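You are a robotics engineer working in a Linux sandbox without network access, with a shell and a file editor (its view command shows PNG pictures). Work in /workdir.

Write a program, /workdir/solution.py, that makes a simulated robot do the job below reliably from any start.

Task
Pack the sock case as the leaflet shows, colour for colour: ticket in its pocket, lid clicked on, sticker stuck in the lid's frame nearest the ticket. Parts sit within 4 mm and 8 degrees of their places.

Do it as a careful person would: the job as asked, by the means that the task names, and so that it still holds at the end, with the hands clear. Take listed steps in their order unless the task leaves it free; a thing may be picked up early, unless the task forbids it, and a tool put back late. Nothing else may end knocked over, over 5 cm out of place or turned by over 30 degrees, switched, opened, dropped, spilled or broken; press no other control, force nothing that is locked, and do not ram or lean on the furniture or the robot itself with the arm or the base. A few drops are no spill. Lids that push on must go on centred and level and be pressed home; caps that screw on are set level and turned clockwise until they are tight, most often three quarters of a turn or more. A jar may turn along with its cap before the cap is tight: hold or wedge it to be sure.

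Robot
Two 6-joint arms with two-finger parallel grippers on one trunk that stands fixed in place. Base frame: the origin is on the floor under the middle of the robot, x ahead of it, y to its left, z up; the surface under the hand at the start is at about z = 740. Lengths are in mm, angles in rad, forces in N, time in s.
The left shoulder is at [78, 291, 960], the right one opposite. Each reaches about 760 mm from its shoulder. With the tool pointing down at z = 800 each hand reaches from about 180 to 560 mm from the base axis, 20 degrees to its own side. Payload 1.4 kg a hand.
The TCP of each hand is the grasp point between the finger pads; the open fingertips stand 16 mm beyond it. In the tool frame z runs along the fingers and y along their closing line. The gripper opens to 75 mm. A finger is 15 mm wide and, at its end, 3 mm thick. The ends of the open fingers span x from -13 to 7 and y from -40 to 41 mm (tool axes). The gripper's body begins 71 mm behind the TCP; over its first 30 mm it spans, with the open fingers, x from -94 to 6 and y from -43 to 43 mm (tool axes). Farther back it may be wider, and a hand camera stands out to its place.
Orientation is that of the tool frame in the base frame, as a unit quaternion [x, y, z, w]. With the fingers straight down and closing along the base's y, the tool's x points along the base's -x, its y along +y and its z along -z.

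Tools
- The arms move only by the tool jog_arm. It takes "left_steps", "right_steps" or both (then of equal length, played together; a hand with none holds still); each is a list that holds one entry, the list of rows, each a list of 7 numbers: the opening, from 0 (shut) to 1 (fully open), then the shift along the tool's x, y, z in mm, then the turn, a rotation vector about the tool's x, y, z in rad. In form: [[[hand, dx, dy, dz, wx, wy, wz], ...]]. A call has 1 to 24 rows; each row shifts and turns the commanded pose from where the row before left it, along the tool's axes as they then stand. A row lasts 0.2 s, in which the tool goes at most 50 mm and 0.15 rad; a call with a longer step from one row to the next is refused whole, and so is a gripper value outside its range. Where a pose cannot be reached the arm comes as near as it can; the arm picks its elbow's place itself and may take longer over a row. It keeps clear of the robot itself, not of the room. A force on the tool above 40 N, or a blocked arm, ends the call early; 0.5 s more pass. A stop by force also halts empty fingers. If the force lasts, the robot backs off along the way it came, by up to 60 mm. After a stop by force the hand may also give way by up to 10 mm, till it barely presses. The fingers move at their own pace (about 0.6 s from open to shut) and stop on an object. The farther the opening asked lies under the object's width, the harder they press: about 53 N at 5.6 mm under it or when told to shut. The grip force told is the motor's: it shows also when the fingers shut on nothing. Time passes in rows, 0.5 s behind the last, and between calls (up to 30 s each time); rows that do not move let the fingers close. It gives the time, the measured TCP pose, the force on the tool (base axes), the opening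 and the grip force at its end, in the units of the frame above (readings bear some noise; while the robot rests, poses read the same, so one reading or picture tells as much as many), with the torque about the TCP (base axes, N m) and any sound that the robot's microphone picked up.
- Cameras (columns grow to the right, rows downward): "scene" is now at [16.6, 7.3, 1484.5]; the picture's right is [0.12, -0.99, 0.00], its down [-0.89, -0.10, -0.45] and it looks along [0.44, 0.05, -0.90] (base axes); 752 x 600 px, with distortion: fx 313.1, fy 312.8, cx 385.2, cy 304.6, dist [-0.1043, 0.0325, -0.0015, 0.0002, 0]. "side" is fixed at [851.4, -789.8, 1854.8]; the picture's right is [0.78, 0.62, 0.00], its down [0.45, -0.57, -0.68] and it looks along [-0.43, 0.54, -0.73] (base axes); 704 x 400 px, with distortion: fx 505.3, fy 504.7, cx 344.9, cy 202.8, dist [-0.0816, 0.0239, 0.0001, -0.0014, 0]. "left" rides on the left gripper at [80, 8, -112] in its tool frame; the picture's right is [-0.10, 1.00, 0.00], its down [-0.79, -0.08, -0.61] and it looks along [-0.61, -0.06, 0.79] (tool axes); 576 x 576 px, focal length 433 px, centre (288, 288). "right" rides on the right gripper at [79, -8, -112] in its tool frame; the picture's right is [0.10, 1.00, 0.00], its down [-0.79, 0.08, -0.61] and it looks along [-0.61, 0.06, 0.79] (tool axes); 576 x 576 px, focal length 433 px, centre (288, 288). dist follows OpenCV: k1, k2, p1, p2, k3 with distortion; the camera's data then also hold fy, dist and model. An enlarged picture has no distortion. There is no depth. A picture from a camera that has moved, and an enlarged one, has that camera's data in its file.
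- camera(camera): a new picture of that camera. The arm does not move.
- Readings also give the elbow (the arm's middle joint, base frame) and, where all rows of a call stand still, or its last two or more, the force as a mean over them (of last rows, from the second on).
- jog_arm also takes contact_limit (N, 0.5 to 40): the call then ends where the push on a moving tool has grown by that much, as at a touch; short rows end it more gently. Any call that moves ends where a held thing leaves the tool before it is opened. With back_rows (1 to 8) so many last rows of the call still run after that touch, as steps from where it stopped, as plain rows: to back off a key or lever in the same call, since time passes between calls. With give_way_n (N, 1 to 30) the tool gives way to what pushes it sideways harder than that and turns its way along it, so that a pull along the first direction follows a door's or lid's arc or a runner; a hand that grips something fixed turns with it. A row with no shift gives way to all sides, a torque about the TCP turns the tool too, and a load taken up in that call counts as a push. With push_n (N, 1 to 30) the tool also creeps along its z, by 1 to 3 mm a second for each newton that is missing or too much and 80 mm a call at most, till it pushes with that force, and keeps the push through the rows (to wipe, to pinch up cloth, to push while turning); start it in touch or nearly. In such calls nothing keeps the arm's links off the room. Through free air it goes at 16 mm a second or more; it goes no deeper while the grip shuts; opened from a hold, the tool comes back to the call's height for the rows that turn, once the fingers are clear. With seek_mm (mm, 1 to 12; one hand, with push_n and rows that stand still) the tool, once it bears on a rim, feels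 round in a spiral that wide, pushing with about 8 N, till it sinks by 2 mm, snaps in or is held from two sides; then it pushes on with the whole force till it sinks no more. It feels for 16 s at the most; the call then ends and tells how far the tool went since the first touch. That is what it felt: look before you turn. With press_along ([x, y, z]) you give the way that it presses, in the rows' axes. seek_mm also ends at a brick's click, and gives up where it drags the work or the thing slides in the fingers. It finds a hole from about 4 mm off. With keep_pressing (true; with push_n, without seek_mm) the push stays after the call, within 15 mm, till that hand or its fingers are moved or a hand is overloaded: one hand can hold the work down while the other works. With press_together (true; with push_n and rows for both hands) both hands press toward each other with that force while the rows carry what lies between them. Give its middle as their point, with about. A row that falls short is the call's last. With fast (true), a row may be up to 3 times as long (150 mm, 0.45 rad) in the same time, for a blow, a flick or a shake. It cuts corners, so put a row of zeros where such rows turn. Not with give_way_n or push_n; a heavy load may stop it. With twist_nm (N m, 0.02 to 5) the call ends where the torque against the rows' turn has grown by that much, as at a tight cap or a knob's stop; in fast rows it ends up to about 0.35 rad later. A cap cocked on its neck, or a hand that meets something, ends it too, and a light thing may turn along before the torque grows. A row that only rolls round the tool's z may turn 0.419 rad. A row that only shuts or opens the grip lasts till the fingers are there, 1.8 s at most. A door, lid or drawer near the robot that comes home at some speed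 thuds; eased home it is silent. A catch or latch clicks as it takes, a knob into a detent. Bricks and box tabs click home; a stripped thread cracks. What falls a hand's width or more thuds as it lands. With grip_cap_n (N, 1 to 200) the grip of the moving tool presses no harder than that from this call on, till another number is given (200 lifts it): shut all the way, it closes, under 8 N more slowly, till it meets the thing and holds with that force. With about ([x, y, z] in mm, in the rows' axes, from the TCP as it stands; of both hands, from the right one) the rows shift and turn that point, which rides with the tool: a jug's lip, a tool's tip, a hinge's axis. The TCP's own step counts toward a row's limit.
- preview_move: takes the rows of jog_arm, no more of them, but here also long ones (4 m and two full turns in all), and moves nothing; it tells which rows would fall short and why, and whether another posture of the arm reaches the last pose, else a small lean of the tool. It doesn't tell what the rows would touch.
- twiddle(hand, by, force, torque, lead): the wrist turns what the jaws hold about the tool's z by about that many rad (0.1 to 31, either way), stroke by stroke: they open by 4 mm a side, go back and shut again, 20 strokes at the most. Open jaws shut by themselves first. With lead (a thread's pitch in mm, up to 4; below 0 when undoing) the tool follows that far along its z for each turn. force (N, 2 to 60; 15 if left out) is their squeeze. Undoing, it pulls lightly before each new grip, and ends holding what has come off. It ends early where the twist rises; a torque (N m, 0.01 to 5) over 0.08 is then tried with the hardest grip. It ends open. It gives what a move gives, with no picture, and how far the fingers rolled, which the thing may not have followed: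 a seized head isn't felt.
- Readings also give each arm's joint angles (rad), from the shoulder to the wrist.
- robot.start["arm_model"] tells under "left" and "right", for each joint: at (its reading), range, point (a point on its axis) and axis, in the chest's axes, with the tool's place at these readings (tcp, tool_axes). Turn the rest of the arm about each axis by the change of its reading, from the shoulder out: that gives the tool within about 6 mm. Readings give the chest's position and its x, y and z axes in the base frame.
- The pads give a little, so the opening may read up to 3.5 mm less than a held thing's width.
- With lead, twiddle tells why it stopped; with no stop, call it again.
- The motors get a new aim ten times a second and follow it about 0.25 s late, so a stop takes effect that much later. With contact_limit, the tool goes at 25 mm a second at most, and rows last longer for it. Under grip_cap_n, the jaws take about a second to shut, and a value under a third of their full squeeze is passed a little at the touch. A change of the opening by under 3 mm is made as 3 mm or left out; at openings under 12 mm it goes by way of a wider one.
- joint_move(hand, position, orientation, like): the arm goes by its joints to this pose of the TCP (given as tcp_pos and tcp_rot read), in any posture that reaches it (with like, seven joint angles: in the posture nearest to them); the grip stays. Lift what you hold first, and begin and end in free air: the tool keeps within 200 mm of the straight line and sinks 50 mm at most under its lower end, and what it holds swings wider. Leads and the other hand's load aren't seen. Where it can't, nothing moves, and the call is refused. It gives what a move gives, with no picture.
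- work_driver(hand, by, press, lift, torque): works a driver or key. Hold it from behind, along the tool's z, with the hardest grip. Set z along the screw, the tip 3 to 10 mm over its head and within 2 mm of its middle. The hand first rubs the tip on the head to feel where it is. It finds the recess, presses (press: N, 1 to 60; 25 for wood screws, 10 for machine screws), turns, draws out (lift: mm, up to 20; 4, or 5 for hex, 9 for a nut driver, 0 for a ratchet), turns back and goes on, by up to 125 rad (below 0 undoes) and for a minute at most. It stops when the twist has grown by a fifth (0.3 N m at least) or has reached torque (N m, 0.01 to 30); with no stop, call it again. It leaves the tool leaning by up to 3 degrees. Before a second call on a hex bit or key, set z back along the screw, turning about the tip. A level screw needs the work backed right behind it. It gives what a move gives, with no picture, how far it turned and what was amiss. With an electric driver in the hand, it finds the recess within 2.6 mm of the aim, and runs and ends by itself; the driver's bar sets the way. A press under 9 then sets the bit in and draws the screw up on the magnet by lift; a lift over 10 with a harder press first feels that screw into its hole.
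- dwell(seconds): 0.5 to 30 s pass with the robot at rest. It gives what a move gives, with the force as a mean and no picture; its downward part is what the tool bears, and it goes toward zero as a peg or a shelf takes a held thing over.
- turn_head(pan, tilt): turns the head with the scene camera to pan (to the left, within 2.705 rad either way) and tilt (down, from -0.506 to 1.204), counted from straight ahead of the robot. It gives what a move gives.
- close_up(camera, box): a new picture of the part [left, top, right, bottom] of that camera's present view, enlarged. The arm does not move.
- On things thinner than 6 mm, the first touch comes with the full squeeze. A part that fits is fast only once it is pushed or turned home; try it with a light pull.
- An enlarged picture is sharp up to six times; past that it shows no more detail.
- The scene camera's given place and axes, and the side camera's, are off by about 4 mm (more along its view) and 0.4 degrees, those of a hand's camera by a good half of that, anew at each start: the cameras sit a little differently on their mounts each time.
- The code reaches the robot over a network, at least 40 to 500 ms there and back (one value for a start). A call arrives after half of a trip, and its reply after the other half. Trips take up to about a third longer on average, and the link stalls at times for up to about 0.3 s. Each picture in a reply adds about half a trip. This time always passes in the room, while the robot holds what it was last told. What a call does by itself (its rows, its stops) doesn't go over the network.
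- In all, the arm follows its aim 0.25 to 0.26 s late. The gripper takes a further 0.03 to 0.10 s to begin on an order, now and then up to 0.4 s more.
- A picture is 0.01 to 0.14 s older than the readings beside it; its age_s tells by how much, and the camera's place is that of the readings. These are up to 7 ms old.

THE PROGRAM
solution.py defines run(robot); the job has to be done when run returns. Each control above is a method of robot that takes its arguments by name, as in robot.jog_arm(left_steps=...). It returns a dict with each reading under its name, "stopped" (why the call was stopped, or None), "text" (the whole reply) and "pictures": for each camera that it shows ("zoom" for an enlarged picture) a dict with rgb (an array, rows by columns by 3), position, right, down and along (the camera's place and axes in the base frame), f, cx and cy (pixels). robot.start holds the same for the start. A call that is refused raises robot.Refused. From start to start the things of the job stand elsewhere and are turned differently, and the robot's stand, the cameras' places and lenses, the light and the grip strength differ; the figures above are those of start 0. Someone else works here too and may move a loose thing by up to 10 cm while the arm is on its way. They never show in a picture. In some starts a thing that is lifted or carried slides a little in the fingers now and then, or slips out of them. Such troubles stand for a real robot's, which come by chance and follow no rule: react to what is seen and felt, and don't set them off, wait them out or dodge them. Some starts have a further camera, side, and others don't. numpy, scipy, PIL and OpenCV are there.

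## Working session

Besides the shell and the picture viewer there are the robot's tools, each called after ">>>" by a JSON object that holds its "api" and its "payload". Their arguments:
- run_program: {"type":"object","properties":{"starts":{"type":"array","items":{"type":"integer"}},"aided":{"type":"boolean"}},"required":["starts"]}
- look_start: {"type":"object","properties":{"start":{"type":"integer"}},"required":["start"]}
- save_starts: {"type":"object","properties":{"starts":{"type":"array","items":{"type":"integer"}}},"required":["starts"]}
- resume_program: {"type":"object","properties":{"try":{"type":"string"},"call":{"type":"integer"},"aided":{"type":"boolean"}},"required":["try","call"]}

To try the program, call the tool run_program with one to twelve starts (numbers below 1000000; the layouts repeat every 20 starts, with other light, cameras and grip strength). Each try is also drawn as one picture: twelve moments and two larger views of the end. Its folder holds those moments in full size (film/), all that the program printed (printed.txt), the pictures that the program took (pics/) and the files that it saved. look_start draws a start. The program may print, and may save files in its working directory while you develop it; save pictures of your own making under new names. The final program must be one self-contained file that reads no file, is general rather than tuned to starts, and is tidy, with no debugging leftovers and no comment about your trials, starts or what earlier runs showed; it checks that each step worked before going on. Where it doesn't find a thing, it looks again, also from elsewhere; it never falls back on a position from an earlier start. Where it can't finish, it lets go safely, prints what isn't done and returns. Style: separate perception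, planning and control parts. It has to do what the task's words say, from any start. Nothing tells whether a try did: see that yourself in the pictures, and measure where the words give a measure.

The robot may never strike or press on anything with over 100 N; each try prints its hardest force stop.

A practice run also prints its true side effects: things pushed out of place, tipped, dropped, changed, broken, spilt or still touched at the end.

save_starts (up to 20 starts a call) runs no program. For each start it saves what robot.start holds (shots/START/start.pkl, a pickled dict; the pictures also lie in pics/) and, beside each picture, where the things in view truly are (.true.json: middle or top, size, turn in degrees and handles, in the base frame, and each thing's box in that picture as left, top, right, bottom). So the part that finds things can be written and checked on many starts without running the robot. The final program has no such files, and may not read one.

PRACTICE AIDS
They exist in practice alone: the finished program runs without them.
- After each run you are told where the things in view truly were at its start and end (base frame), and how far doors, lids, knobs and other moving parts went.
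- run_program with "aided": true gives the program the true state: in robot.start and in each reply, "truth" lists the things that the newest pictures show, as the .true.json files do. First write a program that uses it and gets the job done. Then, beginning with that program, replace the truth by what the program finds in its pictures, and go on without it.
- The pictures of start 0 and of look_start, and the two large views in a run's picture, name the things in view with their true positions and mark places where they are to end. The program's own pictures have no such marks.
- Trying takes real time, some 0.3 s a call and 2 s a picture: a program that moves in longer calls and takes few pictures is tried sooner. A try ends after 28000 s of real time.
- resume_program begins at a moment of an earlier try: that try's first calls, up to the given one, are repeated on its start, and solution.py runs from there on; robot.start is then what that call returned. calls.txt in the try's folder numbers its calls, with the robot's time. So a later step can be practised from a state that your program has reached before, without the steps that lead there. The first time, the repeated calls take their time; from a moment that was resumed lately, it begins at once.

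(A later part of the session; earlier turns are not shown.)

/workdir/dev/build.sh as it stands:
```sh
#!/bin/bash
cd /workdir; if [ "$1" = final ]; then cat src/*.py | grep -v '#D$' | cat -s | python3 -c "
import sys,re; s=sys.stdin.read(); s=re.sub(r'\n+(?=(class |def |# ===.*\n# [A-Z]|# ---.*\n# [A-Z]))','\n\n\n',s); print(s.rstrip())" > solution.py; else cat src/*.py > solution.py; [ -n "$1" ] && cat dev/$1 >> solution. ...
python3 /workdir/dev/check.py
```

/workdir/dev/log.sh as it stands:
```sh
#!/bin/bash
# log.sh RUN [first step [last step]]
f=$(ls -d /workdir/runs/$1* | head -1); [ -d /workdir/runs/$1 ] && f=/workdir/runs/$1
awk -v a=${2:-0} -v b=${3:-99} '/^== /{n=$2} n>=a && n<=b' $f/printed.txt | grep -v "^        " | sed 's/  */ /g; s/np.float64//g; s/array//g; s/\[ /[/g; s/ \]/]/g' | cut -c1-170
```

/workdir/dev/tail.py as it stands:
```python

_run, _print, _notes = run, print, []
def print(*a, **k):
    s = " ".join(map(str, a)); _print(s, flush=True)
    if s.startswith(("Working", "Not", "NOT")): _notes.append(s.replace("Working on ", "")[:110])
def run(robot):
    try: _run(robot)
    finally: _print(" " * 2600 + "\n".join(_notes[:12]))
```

>>> {"api": "run_program", "payload": {"starts": [118,65,81,33,62,71,75,64], "aided": true}}

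```text
start 118: the program ran to its end; ended at 219 s after 120 calls; force stops 0; side effects: none; picture: runs/042_start118/film.png
truly, at the start (base frame, mm): long divider middle [446.0, -210.0, 774.0], turned -90.0 degrees; long divider middle [421.0, -210.0, 774.0], turned -90.0 degrees; short divider middle [396.0, -210.0, 774.0], turned -90.0 degrees; short divider middle [371.0, -210.0, 774.0], turned -90.0 degrees; short divider middle [346.0, -210.0, 774.0], turned -90.0 degrees; pink ticket middle [321.0, -210.0, 786.0], turned -90.0 degrees; teal rolled face cloth middle [417.0, 370.0, 782.0], turned -120.0 degrees; white rolled face cloth middle [632.0, 427.0, 782.0], turned -122.0 degrees; white rolled face cloth middle [727.0, 522.0, 764.0], turned 83.0 degrees; teal rolled face cloth middle [348.0, 234.0, 782.0], turned 3.0 degrees; red sock roll middle [515.0, 346.0, 782.0], turned 98.0 degrees; yellow sock roll middle [576.0, 528.0, 782.0], turned 168.0 degrees; red sock roll middle [496.0, 463.0, 782.0], turned -69.0 degrees; yellow sock roll middle [349.0, 451.0, 782.0], turned -84.0 degrees; black sock roll middle [610.0, 264.0, 782.0], turned -74.0 degrees; black sock roll middle [430.0, 262.0, 782.0], turned -23.0 degrees
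truly, at the end (base frame, mm): long divider middle [446.0, -210.0, 774.0], turned -90.0 degrees; long divider middle [421.0, -210.0, 774.0], turned -90.0 degrees; short divider middle [396.0, -210.0, 774.0], turned -90.0 degrees; short divider middle [371.0, -210.0, 774.0], turned -90.0 degrees; short divider middle [346.0, -210.0, 774.0], turned -90.0 degrees; pink ticket middle [434.0, 75.0, 786.0], turned -96.0 degrees; teal rolled face cloth middle [417.0, 370.0, 782.0], turned -120.0 degrees; white rolled face cloth middle [632.0, 427.0, 782.0], turned -122.0 degrees; white rolled face cloth middle [727.0, 522.0, 764.0], turned 83.0 degrees; teal rolled face cloth middle [348.0, 234.0, 782.0], turned 3.0 degrees; red sock roll middle [515.0, 346.0, 782.0], turned 98.0 degrees; yellow sock roll middle [576.0, 528.0, 782.0], turned 168.0 degrees; red sock roll middle [496.0, 463.0, 782.0], turned -69.0 degrees; yellow sock roll middle [349.0, 451.0, 782.0], turned -84.0 degrees; black sock roll middle [610.0, 264.0, 782.0], turned -74.0 degrees; black sock roll middle [430.0, 262.0, 782.0], turned -23.0 degrees

start 65: the program ran to its end; ended at 165 s after 84 calls; force stops 0; side effects: none; picture: runs/042_start65/film.png
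truly, at the start (base frame, mm): long divider middle [346.0, -310.0, 774.0], turned -90.0 degrees; long divider middle [321.0, -310.0, 774.0], turned -90.0 degrees; short divider middle [296.0, -310.0, 774.0], turned -90.0 degrees; short divider middle [271.0, -310.0, 774.0], turned -90.0 degrees; short divider middle [246.0, -310.0, 774.0], turned -90.0 degrees; pink ticket middle [221.0, -310.0, 786.0], turned -90.0 degrees; teal rolled face cloth middle [237.0, 185.0, 782.0], turned -81.0 degrees; white rolled face cloth middle [554.0, 203.0, 782.0], turned 9.0 degrees; white rolled face cloth middle [437.0, 420.0, 782.0], turned -8.0 degrees; teal rolled face cloth middle [320.0, 328.0, 782.0], turned 51.0 degrees; red sock roll middle [417.0, 324.0, 782.0], turned 2.0 degrees; yellow sock roll middle [510.0, 328.0, 782.0], turned 145.0 degrees; red sock roll middle [241.0, 278.0, 782.0], turned -73.0 degrees; yellow sock roll middle [534.0, 416.0, 782.0], turned -119.0 degrees; black sock roll middle [371.0, 242.0, 782.0], turned -22.0 degrees; black sock roll middle [273.0, 104.0, 782.0], turned -23.0 degrees
truly, at the end (base frame, mm): long divider middle [347.0, -310.0, 774.0], turned -90.0 degrees; long divider middle [322.0, -310.0, 774.0], turned -90.0 degrees; short divider middle [297.0, -310.0, 774.0], turned -90.0 degrees; short divider middle [272.0, -310.0, 774.0], turned -90.0 degrees; short divider middle [247.0, -310.0, 774.0], turned -90.0 degrees; pink ticket middle [352.0, -10.0, 786.0], turned -90.0 degrees; teal rolled face cloth middle [237.0, 185.0, 782.0], turned -81.0 degrees; white rolled face cloth middle [554.0, 203.0, 782.0], turned 9.0 degrees; white rolled face cloth middle [437.0, 420.0, 782.0], turned -8.0 degrees; teal rolled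 face cloth middle [320.0, 328.0, 782.0], turned 51.0 degrees; red sock roll middle [417.0, 324.0, 782.0], turned 2.0 degrees; yellow sock roll middle [510.0, 328.0, 782.0], turned 145.0 degrees; red sock roll middle [241.0, 278.0, 782.0], turned -73.0 degrees; yellow sock roll middle [534.0, 416.0, 782.0], turned -119.0 degrees; black sock roll middle [371.0, 242.0, 782.0], turned -21.0 degrees; black sock roll middle [273.0, 104.0, 782.0], turned -23.0 degrees

start 81: the program ran to its end; ended at 210 s after 106 calls; force stops 0; side effects: none; picture: runs/042_start81/film.png
truly, at the start (base frame, mm): long divider middle [446.0, -210.0, 774.0], turned -90.0 degrees; long divider middle [421.0, -210.0, 774.0], turned -90.0 degrees; short divider middle [396.0, -210.0, 774.0], turned -90.0 degrees; short divider middle [371.0, -210.0, 774.0], turned -90.0 degrees; short divider middle [346.0, -210.0, 774.0], turned -90.0 degrees; pink ticket middle [321.0, -210.0, 786.0], turned -90.0 degrees; teal rolled face cloth middle [402.0, 335.0, 782.0], turned -88.0 degrees; white rolled face cloth middle [623.0, 337.0, 782.0], turned -26.0 degrees; white rolled face cloth middle [610.0, 510.0, 782.0], turned 4.0 degrees; teal rolled face cloth middle [371.0, 425.0, 782.0], turned -115.0 degrees; red sock roll middle [341.0, 313.0, 782.0], turned -3.0 degrees; yellow sock roll middle [575.0, 430.0, 782.0], turned -89.0 degrees; red sock roll middle [493.0, 519.0, 782.0], turned -7.0 degrees; yellow sock roll middle [505.0, 369.0, 782.0], turned 73.0 degrees; black sock roll middle [610.0, 264.0, 782.0], turned -74.0 degrees; black sock roll middle [397.0, 236.0, 782.0], turned -100.0 degrees
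truly, at the end (base frame, mm): long divider middle [446.0, -210.0, 774.0], turned -90.0 degrees; long divider middle [421.0, -210.0, 774.0], turned -90.0 degrees; short divider middle [396.0, -210.0, 774.0], turned -90.0 degrees; short divider middle [371.0, -210.0, 774.0], turned -90.0 degrees; short divider middle [346.0, -210.0, 774.0], turned -90.0 degrees; pink ticket middle [424.0, 74.0, 786.0], turned -97.0 degrees; teal rolled face cloth middle [402.0, 335.0, 782.0], turned -88.0 degrees; white rolled face cloth middle [623.0, 337.0, 782.0], turned -26.0 degrees; white rolled face cloth middle [610.0, 510.0, 782.0], turned 4.0 degrees; teal rolled face cloth middle [371.0, 425.0, 782.0], turned -115.0 degrees; red sock roll middle [341.0, 313.0, 782.0], turned -3.0 degrees; yellow sock roll middle [575.0, 430.0, 782.0], turned -89.0 degrees; red sock roll middle [493.0, 519.0, 782.0], turned -7.0 degrees; yellow sock roll middle [505.0, 369.0, 782.0], turned 73.0 degrees; black sock roll middle [610.0, 264.0, 782.0], turned -74.0 degrees; black sock roll middle [397.0, 236.0, 782.0], turned -100.0 degrees

start 33: the program ran to its end; ended at 205 s after 111 calls; force stops 0; side effects: none; picture: runs/042_start33/film.png
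truly, at the start (base frame, mm): long divider middle [446.0, -210.0, 774.0], turned -90.0 degrees; long divider middle [421.0, -210.0, 774.0], turned -90.0 degrees; short divider middle [396.0, -210.0, 774.0], turned -90.0 degrees; short divider middle [371.0, -210.0, 774.0], turned -90.0 degrees; short divider middle [346.0, -210.0, 774.0], turned -90.0 degrees; pink ticket middle [321.0, -210.0, 786.0], turned -90.0 degrees; teal rolled face cloth middle [523.0, 259.0, 782.0], turned 162.0 degrees; white rolled face cloth middle [527.0, 427.0, 782.0], turned -124.0 degrees; white rolled face cloth middle [521.0, 500.0, 782.0], turned 96.0 degrees; teal rolled face cloth middle [342.0, 436.0, 782.0], turned -94.0 degrees; red sock roll middle [433.0, 526.0, 782.0], turned -124.0 degrees; yellow sock roll middle [624.0, 430.0, 782.0], turned -42.0 degrees; red sock roll middle [340.0, 321.0, 782.0], turned 88.0 degrees; yellow sock roll middle [446.0, 283.0, 782.0], turned -81.0 degrees; black sock roll middle [610.0, 264.0, 782.0], turned -74.0 degrees; black sock roll middle [359.0, 185.0, 782.0], turned 120.0 degrees
truly, at the end (base frame, mm): long divider middle [446.0, -210.0, 774.0], turned -90.0 degrees; long divider middle [421.0, -210.0, 774.0], turned -90.0 degrees; short divider middle [396.0, -210.0, 774.0], turned -90.0 degrees; short divider middle [371.0, -210.0, 774.0], turned -90.0 degrees; short divider middle [346.0, -210.0, 774.0], turned -90.0 degrees; pink ticket middle [428.0, 75.0, 786.0], turned -96.0 degrees; teal rolled face cloth middle [495.0, 247.0, 782.0], turned 161.0 degrees; white rolled face cloth middle [527.0, 427.0, 782.0], turned -124.0 degrees; white rolled face cloth middle [521.0, 500.0, 782.0], turned 96.0 degrees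; teal rolled face cloth middle [342.0, 436.0, 782.0], turned -94.0 degrees; red sock roll middle [433.0, 526.0, 782.0], turned -124.0 degrees; yellow sock roll middle [624.0, 430.0, 782.0], turned -42.0 degrees; red sock roll middle [340.0, 321.0, 782.0], turned 88.0 degrees; yellow sock roll middle [446.0, 283.0, 782.0], turned -81.0 degrees; black sock roll middle [610.0, 264.0, 782.0], turned -74.0 degrees; black sock roll middle [359.0, 185.0, 782.0], turned 120.0 degrees

start 62: the program ran to its end; ended at 202 s after 107 calls; force stops 0; side effects: none; picture: runs/042_start62/film.png
truly, at the start (base frame, mm): long divider middle [346.0, -410.0, 774.0], turned -90.0 degrees; long divider middle [321.0, -410.0, 774.0], turned -90.0 degrees; short divider middle [296.0, -410.0, 774.0], turned -90.0 degrees; short divider middle [271.0, -410.0, 774.0], turned -90.0 degrees; short divider middle [246.0, -410.0, 774.0], turned -90.0 degrees; pink ticket middle [221.0, -410.0, 786.0], turned -90.0 degrees; teal rolled face cloth middle [242.0, 66.0, 782.0], turned -14.0 degrees; white rolled face cloth middle [550.0, 169.0, 782.0], turned 164.0 degrees; white rolled face cloth middle [538.0, 313.0, 782.0], turned -82.0 degrees; teal rolled face cloth middle [258.0, 192.0, 782.0], turned 178.0 degrees; red sock roll middle [271.0, -3.0, 782.0], turned 92.0 degrees; yellow sock roll middle [492.0, 238.0, 782.0], turned -78.0 degrees; red sock roll middle [443.0, 317.0, 782.0], turned -113.0 degrees; yellow sock roll middle [415.0, 228.0, 782.0], turned -121.0 degrees; black sock roll middle [510.0, 64.0, 782.0], turned -74.0 degrees; black sock roll middle [338.0, 132.0, 782.0], turned 162.0 degrees
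truly, at the end (base frame, mm): long divider middle [347.0, -410.0, 774.0], turned -90.0 degrees; long divider middle [322.0, -410.0, 774.0], turned -90.0 degrees; short divider middle [297.0, -410.0, 774.0], turned -90.0 degrees; short divider middle [272.0, -410.0, 774.0], turned -90.0 degrees; short divider middle [247.0, -410.0, 774.0], turned -90.0 degrees; pink ticket middle [349.0, -109.0, 786.0], turned -90.0 degrees; teal rolled face cloth middle [242.0, 66.0, 782.0], turned -14.0 degrees; white rolled face cloth middle [550.0, 169.0, 782.0], turned 164.0 degrees; white rolled face cloth middle [538.0, 313.0, 782.0], turned -82.0 degrees; teal rolled face cloth middle [258.0, 192.0, 782.0], turned 178.0 degrees; red sock roll middle [271.0, -3.0, 782.0], turned 92.0 degrees; yellow sock roll middle [492.0, 238.0, 782.0], turned -78.0 degrees; red sock roll middle [443.0, 317.0, 782.0], turned -113.0 degrees; yellow sock roll middle [415.0, 228.0, 782.0], turned -121.0 degrees; black sock roll middle [510.0, 64.0, 782.0], turned -74.0 degrees; black sock roll middle [338.0, 132.0, 782.0], turned 163.0 degrees

start 71: the program ran to its end; ended at 398 s after 217 calls; force stops 0; side effects: none; picture: runs/042_start71/film.png
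truly, at the start (base frame, mm): long divider middle [296.0, -210.0, 774.0], turned -90.0 degrees; long divider middle [271.0, -210.0, 774.0], turned -90.0 degrees; short divider middle [246.0, -210.0, 774.0], turned -90.0 degrees; short divider middle [221.0, -210.0, 774.0], turned -90.0 degrees; short divider middle [196.0, -210.0, 774.0], turned -90.0 degrees; pink ticket middle [171.0, -210.0, 786.0], turned -90.0 degrees; teal rolled face cloth middle [193.0, 313.0, 782.0], turned 155.0 degrees; white rolled face cloth middle [253.0, 195.0, 782.0], turned -2.0 degrees; white rolled face cloth middle [469.0, 528.0, 782.0], turned 94.0 degrees; teal rolled face cloth middle [270.0, 428.0, 782.0], turned 51.0 degrees; red sock roll middle [365.0, 346.0, 782.0], turned 98.0 degrees; yellow sock roll middle [460.0, 428.0, 782.0], turned 145.0 degrees; red sock roll middle [365.0, 510.0, 782.0], turned -168.0 degrees; yellow sock roll middle [365.0, 428.0, 782.0], turned -121.0 degrees; black sock roll middle [512.0, 262.0, 782.0], turned -163.0 degrees; black sock roll middle [352.0, 262.0, 782.0], turned -33.0 degrees
truly, at the end (base frame, mm): long divider middle [335.0, -206.0, 774.0], turned -89.0 degrees; long divider middle [310.0, -211.0, 774.0], turned -89.0 degrees; short divider middle [285.0, -206.0, 774.0], turned -89.0 degrees; short divider middle [260.0, -207.0, 774.0], turned -89.0 degrees; short divider middle [235.0, -207.0, 774.0], turned -89.0 degrees; pink ticket middle [302.0, 92.0, 786.0], turned -90.0 degrees; teal rolled face cloth middle [193.0, 313.0, 782.0], turned 155.0 degrees; white rolled face cloth middle [253.0, 195.0, 782.0], turned -2.0 degrees; white rolled face cloth middle [469.0, 528.0, 782.0], turned 94.0 degrees; teal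 rolled face cloth middle [270.0, 428.0, 782.0], turned 51.0 degrees; red sock roll middle [365.0, 346.0, 782.0], turned 98.0 degrees; yellow sock roll middle [460.0, 428.0, 782.0], turned 145.0 degrees; red sock roll middle [365.0, 510.0, 782.0], turned -168.0 degrees; yellow sock roll middle [365.0, 428.0, 782.0], turned -121.0 degrees; black sock roll middle [512.0, 262.0, 782.0], turned -163.0 degrees; black sock roll middle [352.0, 262.0, 782.0], turned -33.0 degrees

start 75: the program ran to its end; ended at 300 s after 130 calls; force stops 0; side effects: none; picture: runs/042_start75/film.png
truly, at the start (base frame, mm): long divider middle [296.0, -410.0, 774.0], turned -90.0 degrees; long divider middle [271.0, -410.0, 774.0], turned -90.0 degrees; short divider middle [246.0, -410.0, 774.0], turned -90.0 degrees; short divider middle [221.0, -410.0, 774.0], turned -90.0 degrees; short divider middle [196.0, -410.0, 774.0], turned -90.0 degrees; pink ticket middle [171.0, -410.0, 786.0], turned -90.0 degrees; teal rolled face cloth middle [296.0, 139.0, 782.0], turned -91.0 degrees; white rolled face cloth middle [369.0, 56.0, 782.0], turned -176.0 degrees; white rolled face cloth middle [460.0, 282.0, 782.0], turned 73.0 degrees; teal rolled face cloth middle [211.0, 220.0, 782.0], turned 64.0 degrees; red sock roll middle [472.0, 70.0, 782.0], turned -6.0 degrees; yellow sock roll middle [288.0, 235.0, 782.0], turned 78.0 degrees; red sock roll middle [365.0, 310.0, 782.0], turned -168.0 degrees; yellow sock roll middle [261.0, 318.0, 782.0], turned 40.0 degrees; black sock roll middle [453.0, 199.0, 782.0], turned 109.0 degrees; black sock roll middle [220.0, -19.0, 782.0], turned 102.0 degrees
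truly, at the end (base frame, mm): long divider middle [333.0, -411.0, 774.0], turned -90.0 degrees; long divider middle [308.0, -409.0, 774.0], turned -90.0 degrees; short divider middle [283.0, -411.0, 774.0], turned -90.0 degrees; short divider middle [258.0, -411.0, 774.0], turned -90.0 degrees; short divider middle [233.0, -411.0, 774.0], turned -90.0 degrees; pink ticket middle [302.0, -111.0, 786.0], turned -90.0 degrees; teal rolled face cloth middle [296.0, 139.0, 782.0], turned -91.0 degrees; white rolled face cloth middle [369.0, 56.0, 782.0], turned -176.0 degrees; white rolled face cloth middle [460.0, 282.0, 782.0], turned 73.0 degrees; teal rolled face cloth middle [211.0, 220.0, 782.0], turned 64.0 degrees; red sock roll middle [472.0, 70.0, 782.0], turned -6.0 degrees; yellow sock roll middle [288.0, 235.0, 782.0], turned 78.0 degrees; red sock roll middle [365.0, 310.0, 782.0], turned -168.0 degrees; yellow sock roll middle [261.0, 318.0, 782.0], turned 40.0 degrees; black sock roll middle [453.0, 199.0, 782.0], turned 109.0 degrees; black sock roll middle [220.0, -19.0, 782.0], turned 102.0 degrees

start 64: the program ran to its end; ended at 169 s after 88 calls; force stops 0; side effects: none; picture: runs/042_start64/film.png
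truly, at the start (base frame, mm): long divider middle [346.0, -260.0, 774.0], turned -90.0 degrees; long divider middle [321.0, -260.0, 774.0], turned -90.0 degrees; short divider middle [296.0, -260.0, 774.0], turned -90.0 degrees; short divider middle [271.0, -260.0, 774.0], turned -90.0 degrees; short divider middle [246.0, -260.0, 774.0], turned -90.0 degrees; pink ticket middle [221.0, -260.0, 786.0], turned -90.0 degrees; teal rolled face cloth middle [341.0, 275.0, 782.0], turned -176.0 degrees; white rolled face cloth middle [463.0, 470.0, 782.0], turned 145.0 degrees; white rolled face cloth middle [535.0, 458.0, 782.0], turned -4.0 degrees; teal rolled face cloth middle [284.0, 364.0, 782.0], turned -159.0 degrees; red sock roll middle [415.0, 296.0, 782.0], turned 98.0 degrees; yellow sock roll middle [256.0, 278.0, 782.0], turned -78.0 degrees; red sock roll middle [362.0, 462.0, 782.0], turned 52.0 degrees; yellow sock roll middle [429.0, 368.0, 782.0], turned -179.0 degrees; black sock roll middle [510.0, 214.0, 782.0], turned -74.0 degrees; black sock roll middle [284.0, 163.0, 782.0], turned 60.0 degrees
truly, at the end (base frame, mm): long divider middle [346.0, -260.0, 774.0], turned -90.0 degrees; long divider middle [321.0, -260.0, 774.0], turned -90.0 degrees; short divider middle [296.0, -260.0, 774.0], turned -90.0 degrees; short divider middle [271.0, -260.0, 774.0], turned -90.0 degrees; short divider middle [246.0, -260.0, 774.0], turned -90.0 degrees; pink ticket middle [351.0, 39.0, 786.0], turned -90.0 degrees; teal rolled face cloth middle [341.0, 275.0, 782.0], turned -176.0 degrees; white rolled face cloth middle [463.0, 470.0, 782.0], turned 145.0 degrees; white rolled face cloth middle [535.0, 458.0, 782.0], turned -4.0 degrees;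 teal rolled face cloth middle [284.0, 364.0, 782.0], turned -159.0 degrees; red sock roll middle [415.0, 296.0, 782.0], turned 98.0 degrees; yellow sock roll middle [256.0, 278.0, 782.0], turned -78.0 degrees; red sock roll middle [362.0, 462.0, 782.0], turned 52.0 degrees; yellow sock roll middle [429.0, 368.0, 782.0], turned -179.0 degrees; black sock roll middle [510.0, 214.0, 782.0], turned -74.0 degrees; black sock roll middle [284.0, 163.0, 782.0], turned 60.0 degrees
```

```bash
cd /workdir; ls runs | tail -9; for r in runs/042_*; do r=$(basename $r); echo "#### $r"; dev/log.sh $r 19 19 | grep -E "^ at |aside|seated [0-9]|Working|packed|Not done" | sed -E 's/^ at \[([^]]*)\].*/(\1)/' | tr '\n' ' ' | cut -c1-900; echo; done
```

```text
041_start81
042_start118
042_start33
042_start62
042_start64
042_start65
042_start71
042_start75
042_start81
#### 042_start118
(-1.2 6.6 29.6) (-1.3 5.7 27.3) (-1.9 6.4 24.6) (-1.6 8.1 22.6) (-0.3 5.7 18.5) (-0. 7.8 18.1) (-0.1 -0.7 11.8)  aside 0.8 (0.4 0.7 0.5)  seated 0.84 [0. -0.4 0. 0. 1.7 0.2] 2.1 [37] The case is packed. 

#### 042_start33
(-0.6 6.4 29.) (-0.7 6.5 28.3) (-0.9 7. 24.9) (-0.6 7. 23.2) (1.1 8.4 21.8) (0.3 8. 19.3) (-0.1 1.7 8.4)  aside -1.4 (0.6 3.3 1.1)  seated 0.9 [0. -0.2 0. -0.1 3.6 0.] 4.2 [41] The case is packed. 

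#### 042_start62
(-1.2 6.8 30.6) (-0.8 7.2 28.2) (-0.5 6.8 25.5) (-0.5 7. 25.3) (-0.9 7.4 24.7) (-0.9 7.3 24.1) (-6. 3.7 27.1) (-4.4 5.4 28.) (-3.3 6.3 25.5) (-3.4 6.3 21.2) (-2.8 6.8 19.4) (-2. 9.5 19.3) (-1.7 1. 10.3)  aside 0.3 (-0.3 0.7 2.7)  seated 0.96 [-0. 0.7 -0. -0.3 -4.1 -0.1] 4.8 [44] The case is packed. 

#### 042_start64
(-2.9 4.9 29.3) (-0.8 7.9 27.1) (0.4 7.8 24.8) (-0.6 6. 21.9) (-0.5 6.7 20.8) (-0.1 7.9 18.3) (0.6 0.4 10.)  aside -0.5 (0.7 0.8 2.5)  seated 0.93 [0. -0.8 0. 0.6 0.8 -0.1] 1.8 [52] The case is packed. 

#### 042_start65
(-0.3 7.6 29.7) (-0.8 7.1 28.2) (-0.5 7.7 24.7) (-0.6 7.6 23.3) (-2.3 6. 19.3) (-0.3 7.2 17.9) (-0.8 -1.5 10.6)  aside 0.8 (-0.5 -1. 1.1)  seated 0.85 [0. 0.1 0. 0.1 1.6 -0.2] 1.9 [45] The case is packed. 

#### 042_start71
(-0.1 7.1 30.1) (-1.2 6.4 27.7) (-0.3 7.9 26.1) (-0.8 7.9 25.4) (-0.3 8.5 25.) (-0.4 8.3 24.2) (-2.5 6.6 29.6) (-2.9 6.6 27.1) (-2.2 7.6 25.5) (-2.3 7.7 25.) (-2.5 8. 24.6) (-2.2 8.4 24.) (1.6 7.2 30.3) (1.1 6.1 28.) (1.5 7.5 24.9) (1.6 7.7 23.9) (1.9 8. 24.4) (1.4 8.1 23.1) (0.6 7.9 32.2) (-0.5 8.2 28.3) (-0.7 6.5 24.4) (-0.7 6.3 22.1) (-0.7 6.3 20.5) (-0.7 9.2 20.4) (0.1 0.6 13.5)  aside 0.2 (0.9 3.9 1.7)  seated 0.88 [0. 1.1 0. -0.4 1.5 -0.4] 2.5 [38] The case is packed. 

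#### 042_start75
(-0.3 7.2 30.7) (-0.3 5.8 27.6) (-0.4 6.6 24.5) (-0.5 7.3 22.1) (-0.2 7.3 20.1) (-2.1 6.2 16.4) (-0.6 -1. 10.1)  aside 0.4 (0.1 0. 4.3)  seated 0.94 [0. -1.1 0. 0.6 1.5 0.1] 2.6 [42] The case is packed. 

#### 042_start81
(-0.9 8. 30.9) (-1. 7. 27.4) (-1.1 6.6 25.1) (-0.5 7.2 22.7) (-1.1 6.2 19.3) (-0.7 5.9 15.3) (0.1 -1.2 11.4)  aside 0.7 (-0.3 -0. 1.7)  seated 0.86 [-0. -0.1 -0. -0. -2.1 0.] 2.4 [38] The case is packed. 
```

```bash
cd /workdir; dev/build.sh; tail -5 solution.py; df -h . | tail -1
```

```text
    s = " ".join(map(str, a)); _print(s, flush=True)
    if s.startswith(("Working", "Not", "NOT")): _notes.append(s.replace("Working on ", "")[:110])
def run(robot):
    try: _run(robot)
    finally: _print(" " * 2600 + "\n".join(_notes[:12]))
/dev/vda        252G   34G   48G  42% /
```

>>> {"api": "run_program", "payload": {"starts": [101,103,109,111,113,116,117,119]}}

```text
start 101: the program ran to its end; ended at 1823 s after 862 calls; force stops 0; side effects: none; picture: runs/043_start101/film.png
truly, at the start (base frame, mm): long divider middle [446.0, -210.0, 774.0], turned -90.0 degrees; long divider middle [421.0, -210.0, 774.0], turned -90.0 degrees; short divider middle [396.0, -210.0, 774.0], turned -90.0 degrees; short divider middle [371.0, -210.0, 774.0], turned -90.0 degrees; short divider middle [346.0, -210.0, 774.0], turned -90.0 degrees; pink ticket middle [321.0, -210.0, 786.0], turned -90.0 degrees; teal rolled face cloth middle [402.0, 335.0, 782.0], turned -88.0 degrees; white rolled face cloth middle [623.0, 337.0, 782.0], turned -26.0 degrees; white rolled face cloth middle [610.0, 510.0, 782.0], turned 4.0 degrees; teal rolled face cloth middle [371.0, 425.0, 782.0], turned -115.0 degrees; red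 sock roll middle [341.0, 313.0, 782.0], turned -3.0 degrees; yellow sock roll middle [575.0, 430.0, 782.0], turned -89.0 degrees; red sock roll middle [493.0, 519.0, 782.0], turned -7.0 degrees; yellow sock roll middle [505.0, 369.0, 782.0], turned 73.0 degrees; black sock roll middle [610.0, 264.0, 782.0], turned -74.0 degrees; black sock roll middle [397.0, 236.0, 782.0], turned -100.0 degrees
truly, at the end (base frame, mm): long divider middle [559.0, 52.0, 774.0], turned -98.0 degrees; long divider middle [501.0, 59.0, 774.0], turned -98.0 degrees; short divider middle [538.0, 112.0, 774.0], turned -8.0 degrees; short divider middle [530.0, 55.0, 774.0], turned 173.0 degrees; short divider middle [523.0, -2.0, 774.0], turned 172.0 degrees; pink ticket middle [423.0, 70.0, 786.0], turned -98.0 degrees; teal rolled face cloth middle [599.0, 132.0, 786.0], turned -105.0 degrees; white rolled face cloth middle [591.0, 76.0, 786.0], turned -61.0 degrees; white rolled face cloth middle [582.0, 19.0, 786.0], turned -88.0 degrees; teal rolled face cloth middle [575.0, -39.0, 786.0], turned -130.0 degrees; red sock roll middle [540.0, 141.0, 786.0], turned -21.0 degrees; yellow sock roll middle [533.0, 83.0, 786.0], turned -57.0 degrees; red sock roll middle [526.0, 28.0, 786.0], turned -15.0 degrees; yellow sock roll middle [517.0, -31.0, 786.0], turned -17.0 degrees; black sock roll middle [475.0, 91.0, 786.0], turned -43.0 degrees; black sock roll middle [482.0, 150.0, 786.0], turned -102.0 degrees
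                                                                                                                                                                                                                                                                                                                                                                                                                                                                                                                                                                                                                                                                                                                                                                                                                                                                                                                                                                                                                                                                                                                                                                                                                                                                                                                                                                                                                                                                                                                                                                                                                                                                                                                                                                                                                                                                                                                                                                                                                                                                                                                                                                                                                                                                          a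 white roll in its cell: the left arm was stopped: stopped in row 9 (left hand): the held thing left the tool
a red roll in its cell: the left arm was stopped: stopped in row 8 (left hand): the held thing left the tool; 
a red roll in its cell: the left hand's camera doesn't show the red roll where it should be

start 103: the program ran to its end; ended at 1444 s after 746 calls; force stops 0; side effects: none; picture: runs/043_start103/film.png
truly, at the start (base frame, mm): long divider middle [346.0, -310.0, 774.0], turned -90.0 degrees; long divider middle [321.0, -310.0, 774.0], turned -90.0 degrees; short divider middle [296.0, -310.0, 774.0], turned -90.0 degrees; short divider middle [271.0, -310.0, 774.0], turned -90.0 degrees; short divider middle [246.0, -310.0, 774.0], turned -90.0 degrees; pink ticket middle [221.0, -310.0, 786.0], turned -90.0 degrees; teal rolled face cloth middle [255.0, 246.0, 782.0], turned 18.0 degrees; white rolled face cloth middle [546.0, 246.0, 782.0], turned 93.0 degrees; white rolled face cloth middle [522.0, 422.0, 782.0], turned -85.0 degrees; teal rolled face cloth middle [244.0, 417.0, 782.0], turned -144.0 degrees; red sock roll middle [421.0, 234.0, 782.0], turned -147.0 degrees; yellow sock roll middle [509.0, 309.0, 782.0], turned 96.0 degrees; red sock roll middle [421.0, 428.0, 782.0], turned 165.0 degrees; yellow sock roll middle [415.0, 328.0, 782.0], turned -121.0 degrees; black sock roll middle [510.0, 164.0, 782.0], turned -74.0 degrees; black sock roll middle [330.0, 182.0, 782.0], turned 99.0 degrees
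truly, at the end (base frame, mm): long divider middle [486.0, -10.0, 774.0], turned 90.0 degrees; long divider middle [428.0, -10.0, 774.0], turned 90.0 degrees; short divider middle [458.0, 48.0, 774.0], turned 0.0 degrees; short divider middle [457.0, -9.0, 774.0], turned 0.0 degrees; short divider middle [456.0, -68.0, 774.0], turned 0.0 degrees; pink ticket middle [353.0, -8.0, 786.0], turned -90.0 degrees; teal rolled face cloth middle [513.0, -95.0, 786.0], turned 47.0 degrees; white rolled face cloth middle [517.0, -37.0, 786.0], turned 48.0 degrees; white rolled face cloth middle [515.0, 20.0, 786.0], turned -162.0 degrees; teal rolled face cloth middle [515.0, 80.0, 786.0], turned 113.0 degrees; red sock roll middle [456.0, 77.0, 786.0], turned -158.0 degrees; yellow sock roll middle [457.0, 20.0, 786.0], turned 51.0 degrees; red sock roll middle [456.0, -36.0, 786.0], turned 90.0 degrees; yellow sock roll middle [456.0, -95.0, 786.0], turned 180.0 degrees; black sock roll middle [398.0, 19.0, 786.0], turned -134.0 degrees; black sock roll middle [398.0, 78.0, 786.0], turned 99.0 degrees

start 109: the program ran to its end; ended at 1837 s after 1028 calls; force stops 0; side effects: none; picture: runs/043_start109/film.png
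truly, at the start (base frame, mm): long divider middle [346.0, -410.0, 774.0], turned -90.0 degrees; long divider middle [321.0, -410.0, 774.0], turned -90.0 degrees; short divider middle [296.0, -410.0, 774.0], turned -90.0 degrees; short divider middle [271.0, -410.0, 774.0], turned -90.0 degrees; short divider middle [246.0, -410.0, 774.0], turned -90.0 degrees; pink ticket middle [221.0, -410.0, 786.0], turned -90.0 degrees; teal rolled face cloth middle [336.0, 142.0, 782.0], turned 50.0 degrees; white rolled face cloth middle [493.0, 175.0, 782.0], turned -11.0 degrees; white rolled face cloth middle [520.0, 324.0, 782.0], turned -103.0 degrees; teal rolled face cloth middle [267.0, 228.0, 782.0], turned -52.0 degrees; red sock roll middle [358.0, 227.0, 782.0], turned 72.0 degrees; yellow sock roll middle [624.0, 239.0, 763.0], turned 97.0 degrees; red sock roll middle [415.0, 310.0, 782.0], turned -168.0 degrees; yellow sock roll middle [257.0, 146.0, 782.0], turned 2.0 degrees; black sock roll middle [556.0, 62.0, 782.0], turned 100.0 degrees; black sock roll middle [265.0, 30.0, 782.0], turned -4.0 degrees
truly, at the end (base frame, mm): long divider middle [486.0, -112.0, 774.0], turned 90.0 degrees; long divider middle [427.0, -110.0, 774.0], turned 90.0 degrees; short divider middle [457.0, -53.0, 774.0], turned -3.0 degrees; short divider middle [456.0, -111.0, 774.0], turned -2.0 degrees; short divider middle [456.0, -169.0, 774.0], turned -2.0 degrees; pink ticket middle [350.0, -112.0, 786.0], turned -89.0 degrees; teal rolled face cloth middle [515.0, -24.0, 786.0], turned 48.0 degrees; white rolled face cloth middle [517.0, -139.0, 786.0], turned -85.0 degrees; white rolled face cloth middle [516.0, -81.0, 786.0], turned -162.0 degrees; teal rolled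 face cloth middle [513.0, -198.0, 786.0], turned -80.0 degrees; red sock roll middle [456.0, -137.0, 786.0], turned 28.0 degrees; yellow sock roll middle [456.0, -197.0, 786.0], turned 42.0 degrees; red sock roll middle [457.0, -23.0, 786.0], turned 147.0 degrees; yellow sock roll middle [455.0, -79.0, 786.0], turned 16.0 degrees; black sock roll middle [397.0, -81.0, 786.0], turned 69.0 degrees; black sock roll middle [397.0, -23.0, 786.0], turned 11.0 degrees
                                                                                                                                                                                                                                                                                                                                                                                                                                                                                                                                                                                                                                                                                                                                                                                                                                                                                                                                                                                                                                                                                                                                                                                                                                                                                                                                                                                                                                                                                                                                                                                                                                                                                                                                                                                                                                                                                                                                                                                                             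                                                                                                                                                                                                                                                                                                                                                                                                         a teal roll in its cell: the right arm was stopped: stopped in row 6 (right hand): the held thing left the too
the ticket in its place: the ticket doesn't go into its pocket

start 111: the program ran to its end; ended at 1792 s after 833 calls; force stops 0; side effects: none; picture: runs/043_start111/film.png
truly, at the start (base frame, mm): long divider middle [296.0, -210.0, 774.0], turned -90.0 degrees; long divider middle [271.0, -210.0, 774.0], turned -90.0 degrees; short divider middle [246.0, -210.0, 774.0], turned -90.0 degrees; short divider middle [221.0, -210.0, 774.0], turned -90.0 degrees; short divider middle [196.0, -210.0, 774.0], turned -90.0 degrees; pink ticket middle [171.0, -210.0, 786.0], turned -90.0 degrees; teal rolled face cloth middle [193.0, 313.0, 782.0], turned 155.0 degrees; white rolled face cloth middle [253.0, 195.0, 782.0], turned -2.0 degrees; white rolled face cloth middle [469.0, 528.0, 782.0], turned 94.0 degrees; teal rolled face cloth middle [270.0, 428.0, 782.0], turned 51.0 degrees; red sock roll middle [365.0, 346.0, 782.0], turned 98.0 degrees; yellow sock roll middle [460.0, 428.0, 782.0], turned 145.0 degrees; red sock roll middle [365.0, 510.0, 782.0], turned -168.0 degrees; yellow sock roll middle [365.0, 428.0, 782.0], turned -121.0 degrees; black sock roll middle [512.0, 262.0, 782.0], turned -163.0 degrees; black sock roll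 middle [352.0, 262.0, 782.0], turned -33.0 degrees
truly, at the end (base frame, mm): long divider middle [436.0, 91.0, 774.0], turned -90.0 degrees; long divider middle [378.0, 91.0, 774.0], turned -90.0 degrees; short divider middle [407.0, 149.0, 774.0], turned 180.0 degrees; short divider middle [407.0, 91.0, 774.0], turned 180.0 degrees; short divider middle [406.0, 34.0, 774.0], turned -180.0 degrees; pink ticket middle [300.0, 89.0, 786.0], turned -90.0 degrees; teal rolled face cloth middle [465.0, 4.0, 786.0], turned 6.0 degrees; white rolled face cloth middle [464.0, 121.0, 786.0], turned -16.0 degrees; white rolled face cloth middle [465.0, 62.0, 786.0], turned 3.0 degrees; teal rolled face cloth middle [465.0, 180.0, 786.0], turned 8.0 degrees; red sock roll middle [407.0, 179.0, 786.0], turned 69.0 degrees; yellow sock roll middle [407.0, 120.0, 786.0], turned 81.0 degrees; red sock roll middle [405.0, 61.0, 786.0], turned 27.0 degrees; yellow sock roll middle [407.0, 5.0, 786.0], turned 74.0 degrees; black sock roll middle [347.0, 180.0, 786.0], turned -178.0 degrees; black sock roll middle [348.0, 119.0, 786.0], turned -169.0 degrees

start 113: the program ran to its end; ended at 2205 s after 1013 calls; force stops 0; side effects: none; picture: runs/043_start113/film.png
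truly, at the start (base frame, mm): long divider middle [446.0, -210.0, 774.0], turned -90.0 degrees; long divider middle [421.0, -210.0, 774.0], turned -90.0 degrees; short divider middle [396.0, -210.0, 774.0], turned -90.0 degrees; short divider middle [371.0, -210.0, 774.0], turned -90.0 degrees; short divider middle [346.0, -210.0, 774.0], turned -90.0 degrees; pink ticket middle [321.0, -210.0, 786.0], turned -90.0 degrees; teal rolled face cloth middle [523.0, 259.0, 782.0], turned 162.0 degrees; white rolled face cloth middle [527.0, 427.0, 782.0], turned -125.0 degrees; white rolled face cloth middle [521.0, 500.0, 782.0], turned 96.0 degrees; teal rolled face cloth middle [342.0, 436.0, 782.0], turned -94.0 degrees; red sock roll middle [433.0, 526.0, 782.0], turned -124.0 degrees; yellow sock roll middle [624.0, 430.0, 782.0], turned -42.0 degrees; red sock roll middle [340.0, 321.0, 782.0], turned 88.0 degrees; yellow sock roll middle [446.0, 283.0, 782.0], turned -81.0 degrees; black sock roll middle [610.0, 264.0, 782.0], turned -74.0 degrees; black sock roll middle [359.0, 185.0, 782.0], turned 120.0 degrees
truly, at the end (base frame, mm): long divider middle [559.0, 61.0, 774.0], turned -98.0 degrees; long divider middle [503.0, 69.0, 774.0], turned -98.0 degrees; short divider middle [539.0, 122.0, 774.0], turned -8.0 degrees; short divider middle [531.0, 66.0, 774.0], turned 172.0 degrees; short divider middle [523.0, 7.0, 774.0], turned 172.0 degrees; pink ticket middle [424.0, 79.0, 786.0], turned -98.0 degrees; teal rolled face cloth middle [576.0, -29.0, 786.0], turned 136.0 degrees; white rolled face cloth middle [590.0, 87.0, 786.0], turned -113.0 degrees; white rolled face cloth middle [581.0, 28.0, 786.0], turned 9.0 degrees; teal rolled face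 cloth middle [598.0, 144.0, 786.0], turned -137.0 degrees; red sock roll middle [541.0, 151.0, 786.0], turned -169.0 degrees; yellow sock roll middle [518.0, -21.0, 786.0], turned -116.0 degrees; red sock roll middle [526.0, 37.0, 786.0], turned 84.0 degrees; yellow sock roll middle [533.0, 93.0, 786.0], turned -49.0 degrees; black sock roll middle [476.0, 102.0, 786.0], turned -44.0 degrees; black sock roll middle [484.0, 161.0, 786.0], turned 123.0 degrees
                                                                                                                                                                                                                                                                                                                                                                                                                                                                                                                                                                                                                                                                                                                                                                                                                                                                                                                                                                                                                                                                                                                                                                                                                                                                                                                                                                                                                                                                                                                                                                                                                                                                                                                                                                                                                                                                                                                                                                                                                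                                                                                                                                                                                                                                                                                                                                                                          a red roll in its cell: the left hand's camera doesn't show the red roll where it should be
a white roll in its cell: the fingers don't get round the white roll
Not done: the sticker stuck in its frame

start 116: the program ran to its end; ended at 1571 s after 819 calls; force stops 0; side effects: none; picture: runs/043_start116/film.png
truly, at the start (base frame, mm): long divider middle [346.0, -310.0, 774.0], turned -90.0 degrees; long divider middle [321.0, -310.0, 774.0], turned -90.0 degrees; short divider middle [296.0, -310.0, 774.0], turned -90.0 degrees; short divider middle [271.0, -310.0, 774.0], turned -90.0 degrees; short divider middle [246.0, -310.0, 774.0], turned -90.0 degrees; pink ticket middle [221.0, -310.0, 786.0], turned -90.0 degrees; teal rolled face cloth middle [320.0, 246.0, 782.0], turned -90.0 degrees; white rolled face cloth middle [535.0, 233.0, 782.0], turned -142.0 degrees; white rolled face cloth middle [488.0, 418.0, 782.0], turned 180.0 degrees; teal rolled face cloth middle [403.0, 297.0, 782.0], turned -51.0 degrees; red sock roll middle [421.0, 418.0, 782.0], turned -159.0 degrees; yellow sock roll middle [287.0, 350.0, 782.0], turned 97.0 degrees; red sock roll middle [245.0, 181.0, 782.0], turned -100.0 degrees; yellow sock roll middle [618.0, 422.0, 764.0], turned -95.0 degrees; black sock roll middle [338.0, 161.0, 782.0], turned -5.0 degrees; black sock roll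 middle [288.0, 98.0, 782.0], turned -1.0 degrees
truly, at the end (base frame, mm): long divider middle [485.0, -11.0, 774.0], turned 90.0 degrees; long divider middle [427.0, -10.0, 774.0], turned 90.0 degrees; short divider middle [456.0, 48.0, 774.0], turned 0.0 degrees; short divider middle [456.0, -10.0, 774.0], turned 0.0 degrees; short divider middle [455.0, -68.0, 774.0], turned 0.0 degrees; pink ticket middle [349.0, -11.0, 786.0], turned -91.0 degrees; teal rolled face cloth middle [514.0, -96.0, 786.0], turned -105.0 degrees; white rolled face cloth middle [514.0, -37.0, 786.0], turned 160.0 degrees; white rolled face cloth middle [513.0, 20.0, 786.0], turned 106.0 degrees; teal rolled face cloth middle [514.0, 78.0, 786.0], turned -81.0 degrees; red sock roll middle [455.0, -37.0, 786.0], turned 113.0 degrees; yellow sock roll middle [456.0, 20.0, 786.0], turned 34.0 degrees; red sock roll middle [455.0, 78.0, 786.0], turned -99.0 degrees; yellow sock roll middle [454.0, -95.0, 786.0], turned 130.0 degrees; black sock roll middle [398.0, 19.0, 786.0], turned -110.0 degrees; black sock roll middle [398.0, 77.0, 786.0], turned 14.0 degrees
                                                                                                                                                                                                                                                                                                                                                                                                                                                                                                                                                                                                                                                                                                                                                                                                                                                                                                                                                                                                                                                                                                                                                                                                                                                                              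                                                                                                                                                                                                                                                                                                                                                                                                                                                                                                                                                                                                                                                                                                                                                                                                                                                                                                                                                                                                                                                                                                                                                                                                       the lid clicked on: the right arm was stopped: stopped in row 8 (right hand): the held thing left the tool; th

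start 117: the program ran to its end; ended at 1886 s after 923 calls; force stops 0; side effects: none; picture: runs/043_start117/film.png
truly, at the start (base frame, mm): long divider middle [296.0, -260.0, 774.0], turned -90.0 degrees; long divider middle [271.0, -260.0, 774.0], turned -90.0 degrees; short divider middle [246.0, -260.0, 774.0], turned -90.0 degrees; short divider middle [221.0, -260.0, 774.0], turned -90.0 degrees; short divider middle [196.0, -260.0, 774.0], turned -90.0 degrees; pink ticket middle [171.0, -260.0, 786.0], turned -90.0 degrees; teal rolled face cloth middle [270.0, 296.0, 782.0], turned -90.0 degrees; white rolled face cloth middle [443.0, 285.0, 782.0], turned 7.0 degrees; white rolled face cloth middle [486.0, 466.0, 782.0], turned -157.0 degrees; teal rolled face cloth middle [186.0, 358.0, 782.0], turned 5.0 degrees; red sock roll middle [354.0, 300.0, 782.0], turned 8.0 degrees; yellow sock roll middle [574.0, 357.0, 764.0], turned 91.0 degrees; red sock roll middle [191.0, 453.0, 782.0], turned -1.0 degrees; yellow sock roll middle [365.0, 378.0, 782.0], turned -121.0 degrees; black sock roll middle [514.0, 235.0, 782.0], turned -143.0 degrees; black sock roll middle [220.0, 200.0, 782.0], turned 37.0 degrees
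truly, at the end (base frame, mm): long divider middle [436.0, 39.0, 774.0], turned -90.0 degrees; long divider middle [378.0, 40.0, 774.0], turned -90.0 degrees; short divider middle [407.0, 97.0, 774.0], turned 180.0 degrees; short divider middle [407.0, 40.0, 774.0], turned 179.0 degrees; short divider middle [406.0, -19.0, 774.0], turned -180.0 degrees; pink ticket middle [303.0, 39.0, 786.0], turned -90.0 degrees; teal rolled face cloth middle [467.0, 127.0, 786.0], turned -120.0 degrees; white rolled face cloth middle [465.0, 69.0, 786.0], turned -53.0 degrees; white rolled face cloth middle [465.0, 10.0, 786.0], turned 130.0 degrees; teal rolled face cloth middle [467.0, -46.0, 786.0], turned 79.0 degrees; red sock roll middle [407.0, 127.0, 786.0], turned -22.0 degrees; yellow sock roll middle [406.0, -47.0, 786.0], turned 77.0 degrees; red sock roll middle [407.0, 11.0, 786.0], turned -121.0 degrees; yellow sock roll middle [406.0, 70.0, 786.0], turned 180.0 degrees; black sock roll middle [347.0, 69.0, 786.0], turned -144.0 degrees; black sock roll middle [347.0, 128.0, 786.0], turned 37.0 degrees
                                                                                                                                                                                                                                                                                                                                                                                                                                                                                                                                                                                                                                                                                                                                                                                                                                                                                                                                                                                                                                                                                                                                                                                                                                                                                                                          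                                                                                                                                                                                                                                                                                                                                                                                                                                                                                                                                                                                                                                                                                                                                                                                                                                                                                                                                                                                                                                                                                                                                                                                                          the long divider in its place: the long divider doesn't go down

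start 119: the program ran to its end; ended at 1697 s after 814 calls; force stops 0; side effects: none; picture: runs/043_start119/film.png
truly, at the start (base frame, mm): long divider middle [346.0, -310.0, 774.0], turned -90.0 degrees; long divider middle [321.0, -310.0, 774.0], turned -90.0 degrees; short divider middle [296.0, -310.0, 774.0], turned -90.0 degrees; short divider middle [271.0, -310.0, 774.0], turned -90.0 degrees; short divider middle [246.0, -310.0, 774.0], turned -90.0 degrees; pink ticket middle [221.0, -310.0, 786.0], turned -90.0 degrees; teal rolled face cloth middle [320.0, 246.0, 782.0], turned -90.0 degrees; white rolled face cloth middle [618.0, 251.0, 763.0], turned -90.0 degrees; white rolled face cloth middle [344.0, 428.0, 782.0], turned -168.0 degrees; teal rolled face cloth middle [250.0, 282.0, 782.0], turned -119.0 degrees; red sock roll middle [415.0, 246.0, 782.0], turned 98.0 degrees; yellow sock roll middle [359.0, 169.0, 782.0], turned -59.0 degrees; red sock roll middle [433.0, 407.0, 782.0], turned -4.0 degrees; yellow sock roll middle [399.0, 315.0, 782.0], turned 177.0 degrees; black sock roll middle [458.0, 163.0, 782.0], turned -164.0 degrees; black sock roll middle [273.0, 178.0, 782.0], turned 152.0 degrees
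truly, at the end (base frame, mm): long divider middle [486.0, -9.0, 774.0], turned 90.0 degrees; long divider middle [428.0, -10.0, 774.0], turned 90.0 degrees; short divider middle [456.0, 49.0, 774.0], turned 1.0 degrees; short divider middle [456.0, -9.0, 774.0], turned 1.0 degrees; short divider middle [457.0, -68.0, 774.0], turned 0.0 degrees; pink ticket middle [350.0, -11.0, 786.0], turned -90.0 degrees; teal rolled face cloth middle [513.0, 77.0, 786.0], turned -123.0 degrees; white rolled face cloth middle [515.0, -38.0, 786.0], turned -24.0 degrees; white rolled face cloth middle [514.0, 18.0, 786.0], turned 103.0 degrees; teal rolled face cloth middle [514.0, -95.0, 786.0], turned -75.0 degrees; red sock roll middle [457.0, -37.0, 786.0], turned 69.0 degrees; yellow sock roll middle [457.0, -95.0, 786.0], turned -94.0 degrees; red sock roll middle [457.0, 77.0, 786.0], turned -50.0 degrees; yellow sock roll middle [455.0, 19.0, 786.0], turned 131.0 degrees; black sock roll middle [399.0, 20.0, 786.0], turned 171.0 degrees; black sock roll middle [396.0, 79.0, 786.0], turned 158.0 degrees
                                                                                                                                                                                                                                                                                                                                                                                                                                                                                                                                                                                                                                                                                                                                                                                                                                                                                                                                                                                                                                                                                                                                                                                                                                                                                                                                  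                                                                                                                                                                                                                                                                                                                                                                                                                                                                                                                                                                                                                                                                                                                                                                                                                                                                                                                                                                                                                                                     a teal roll in its cell: the left hand's camera doesn't show the teal roll where it should be
a black roll in its cell: the left arm was stopped: stopped in row 7 (left hand): the held thing left the tool
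```

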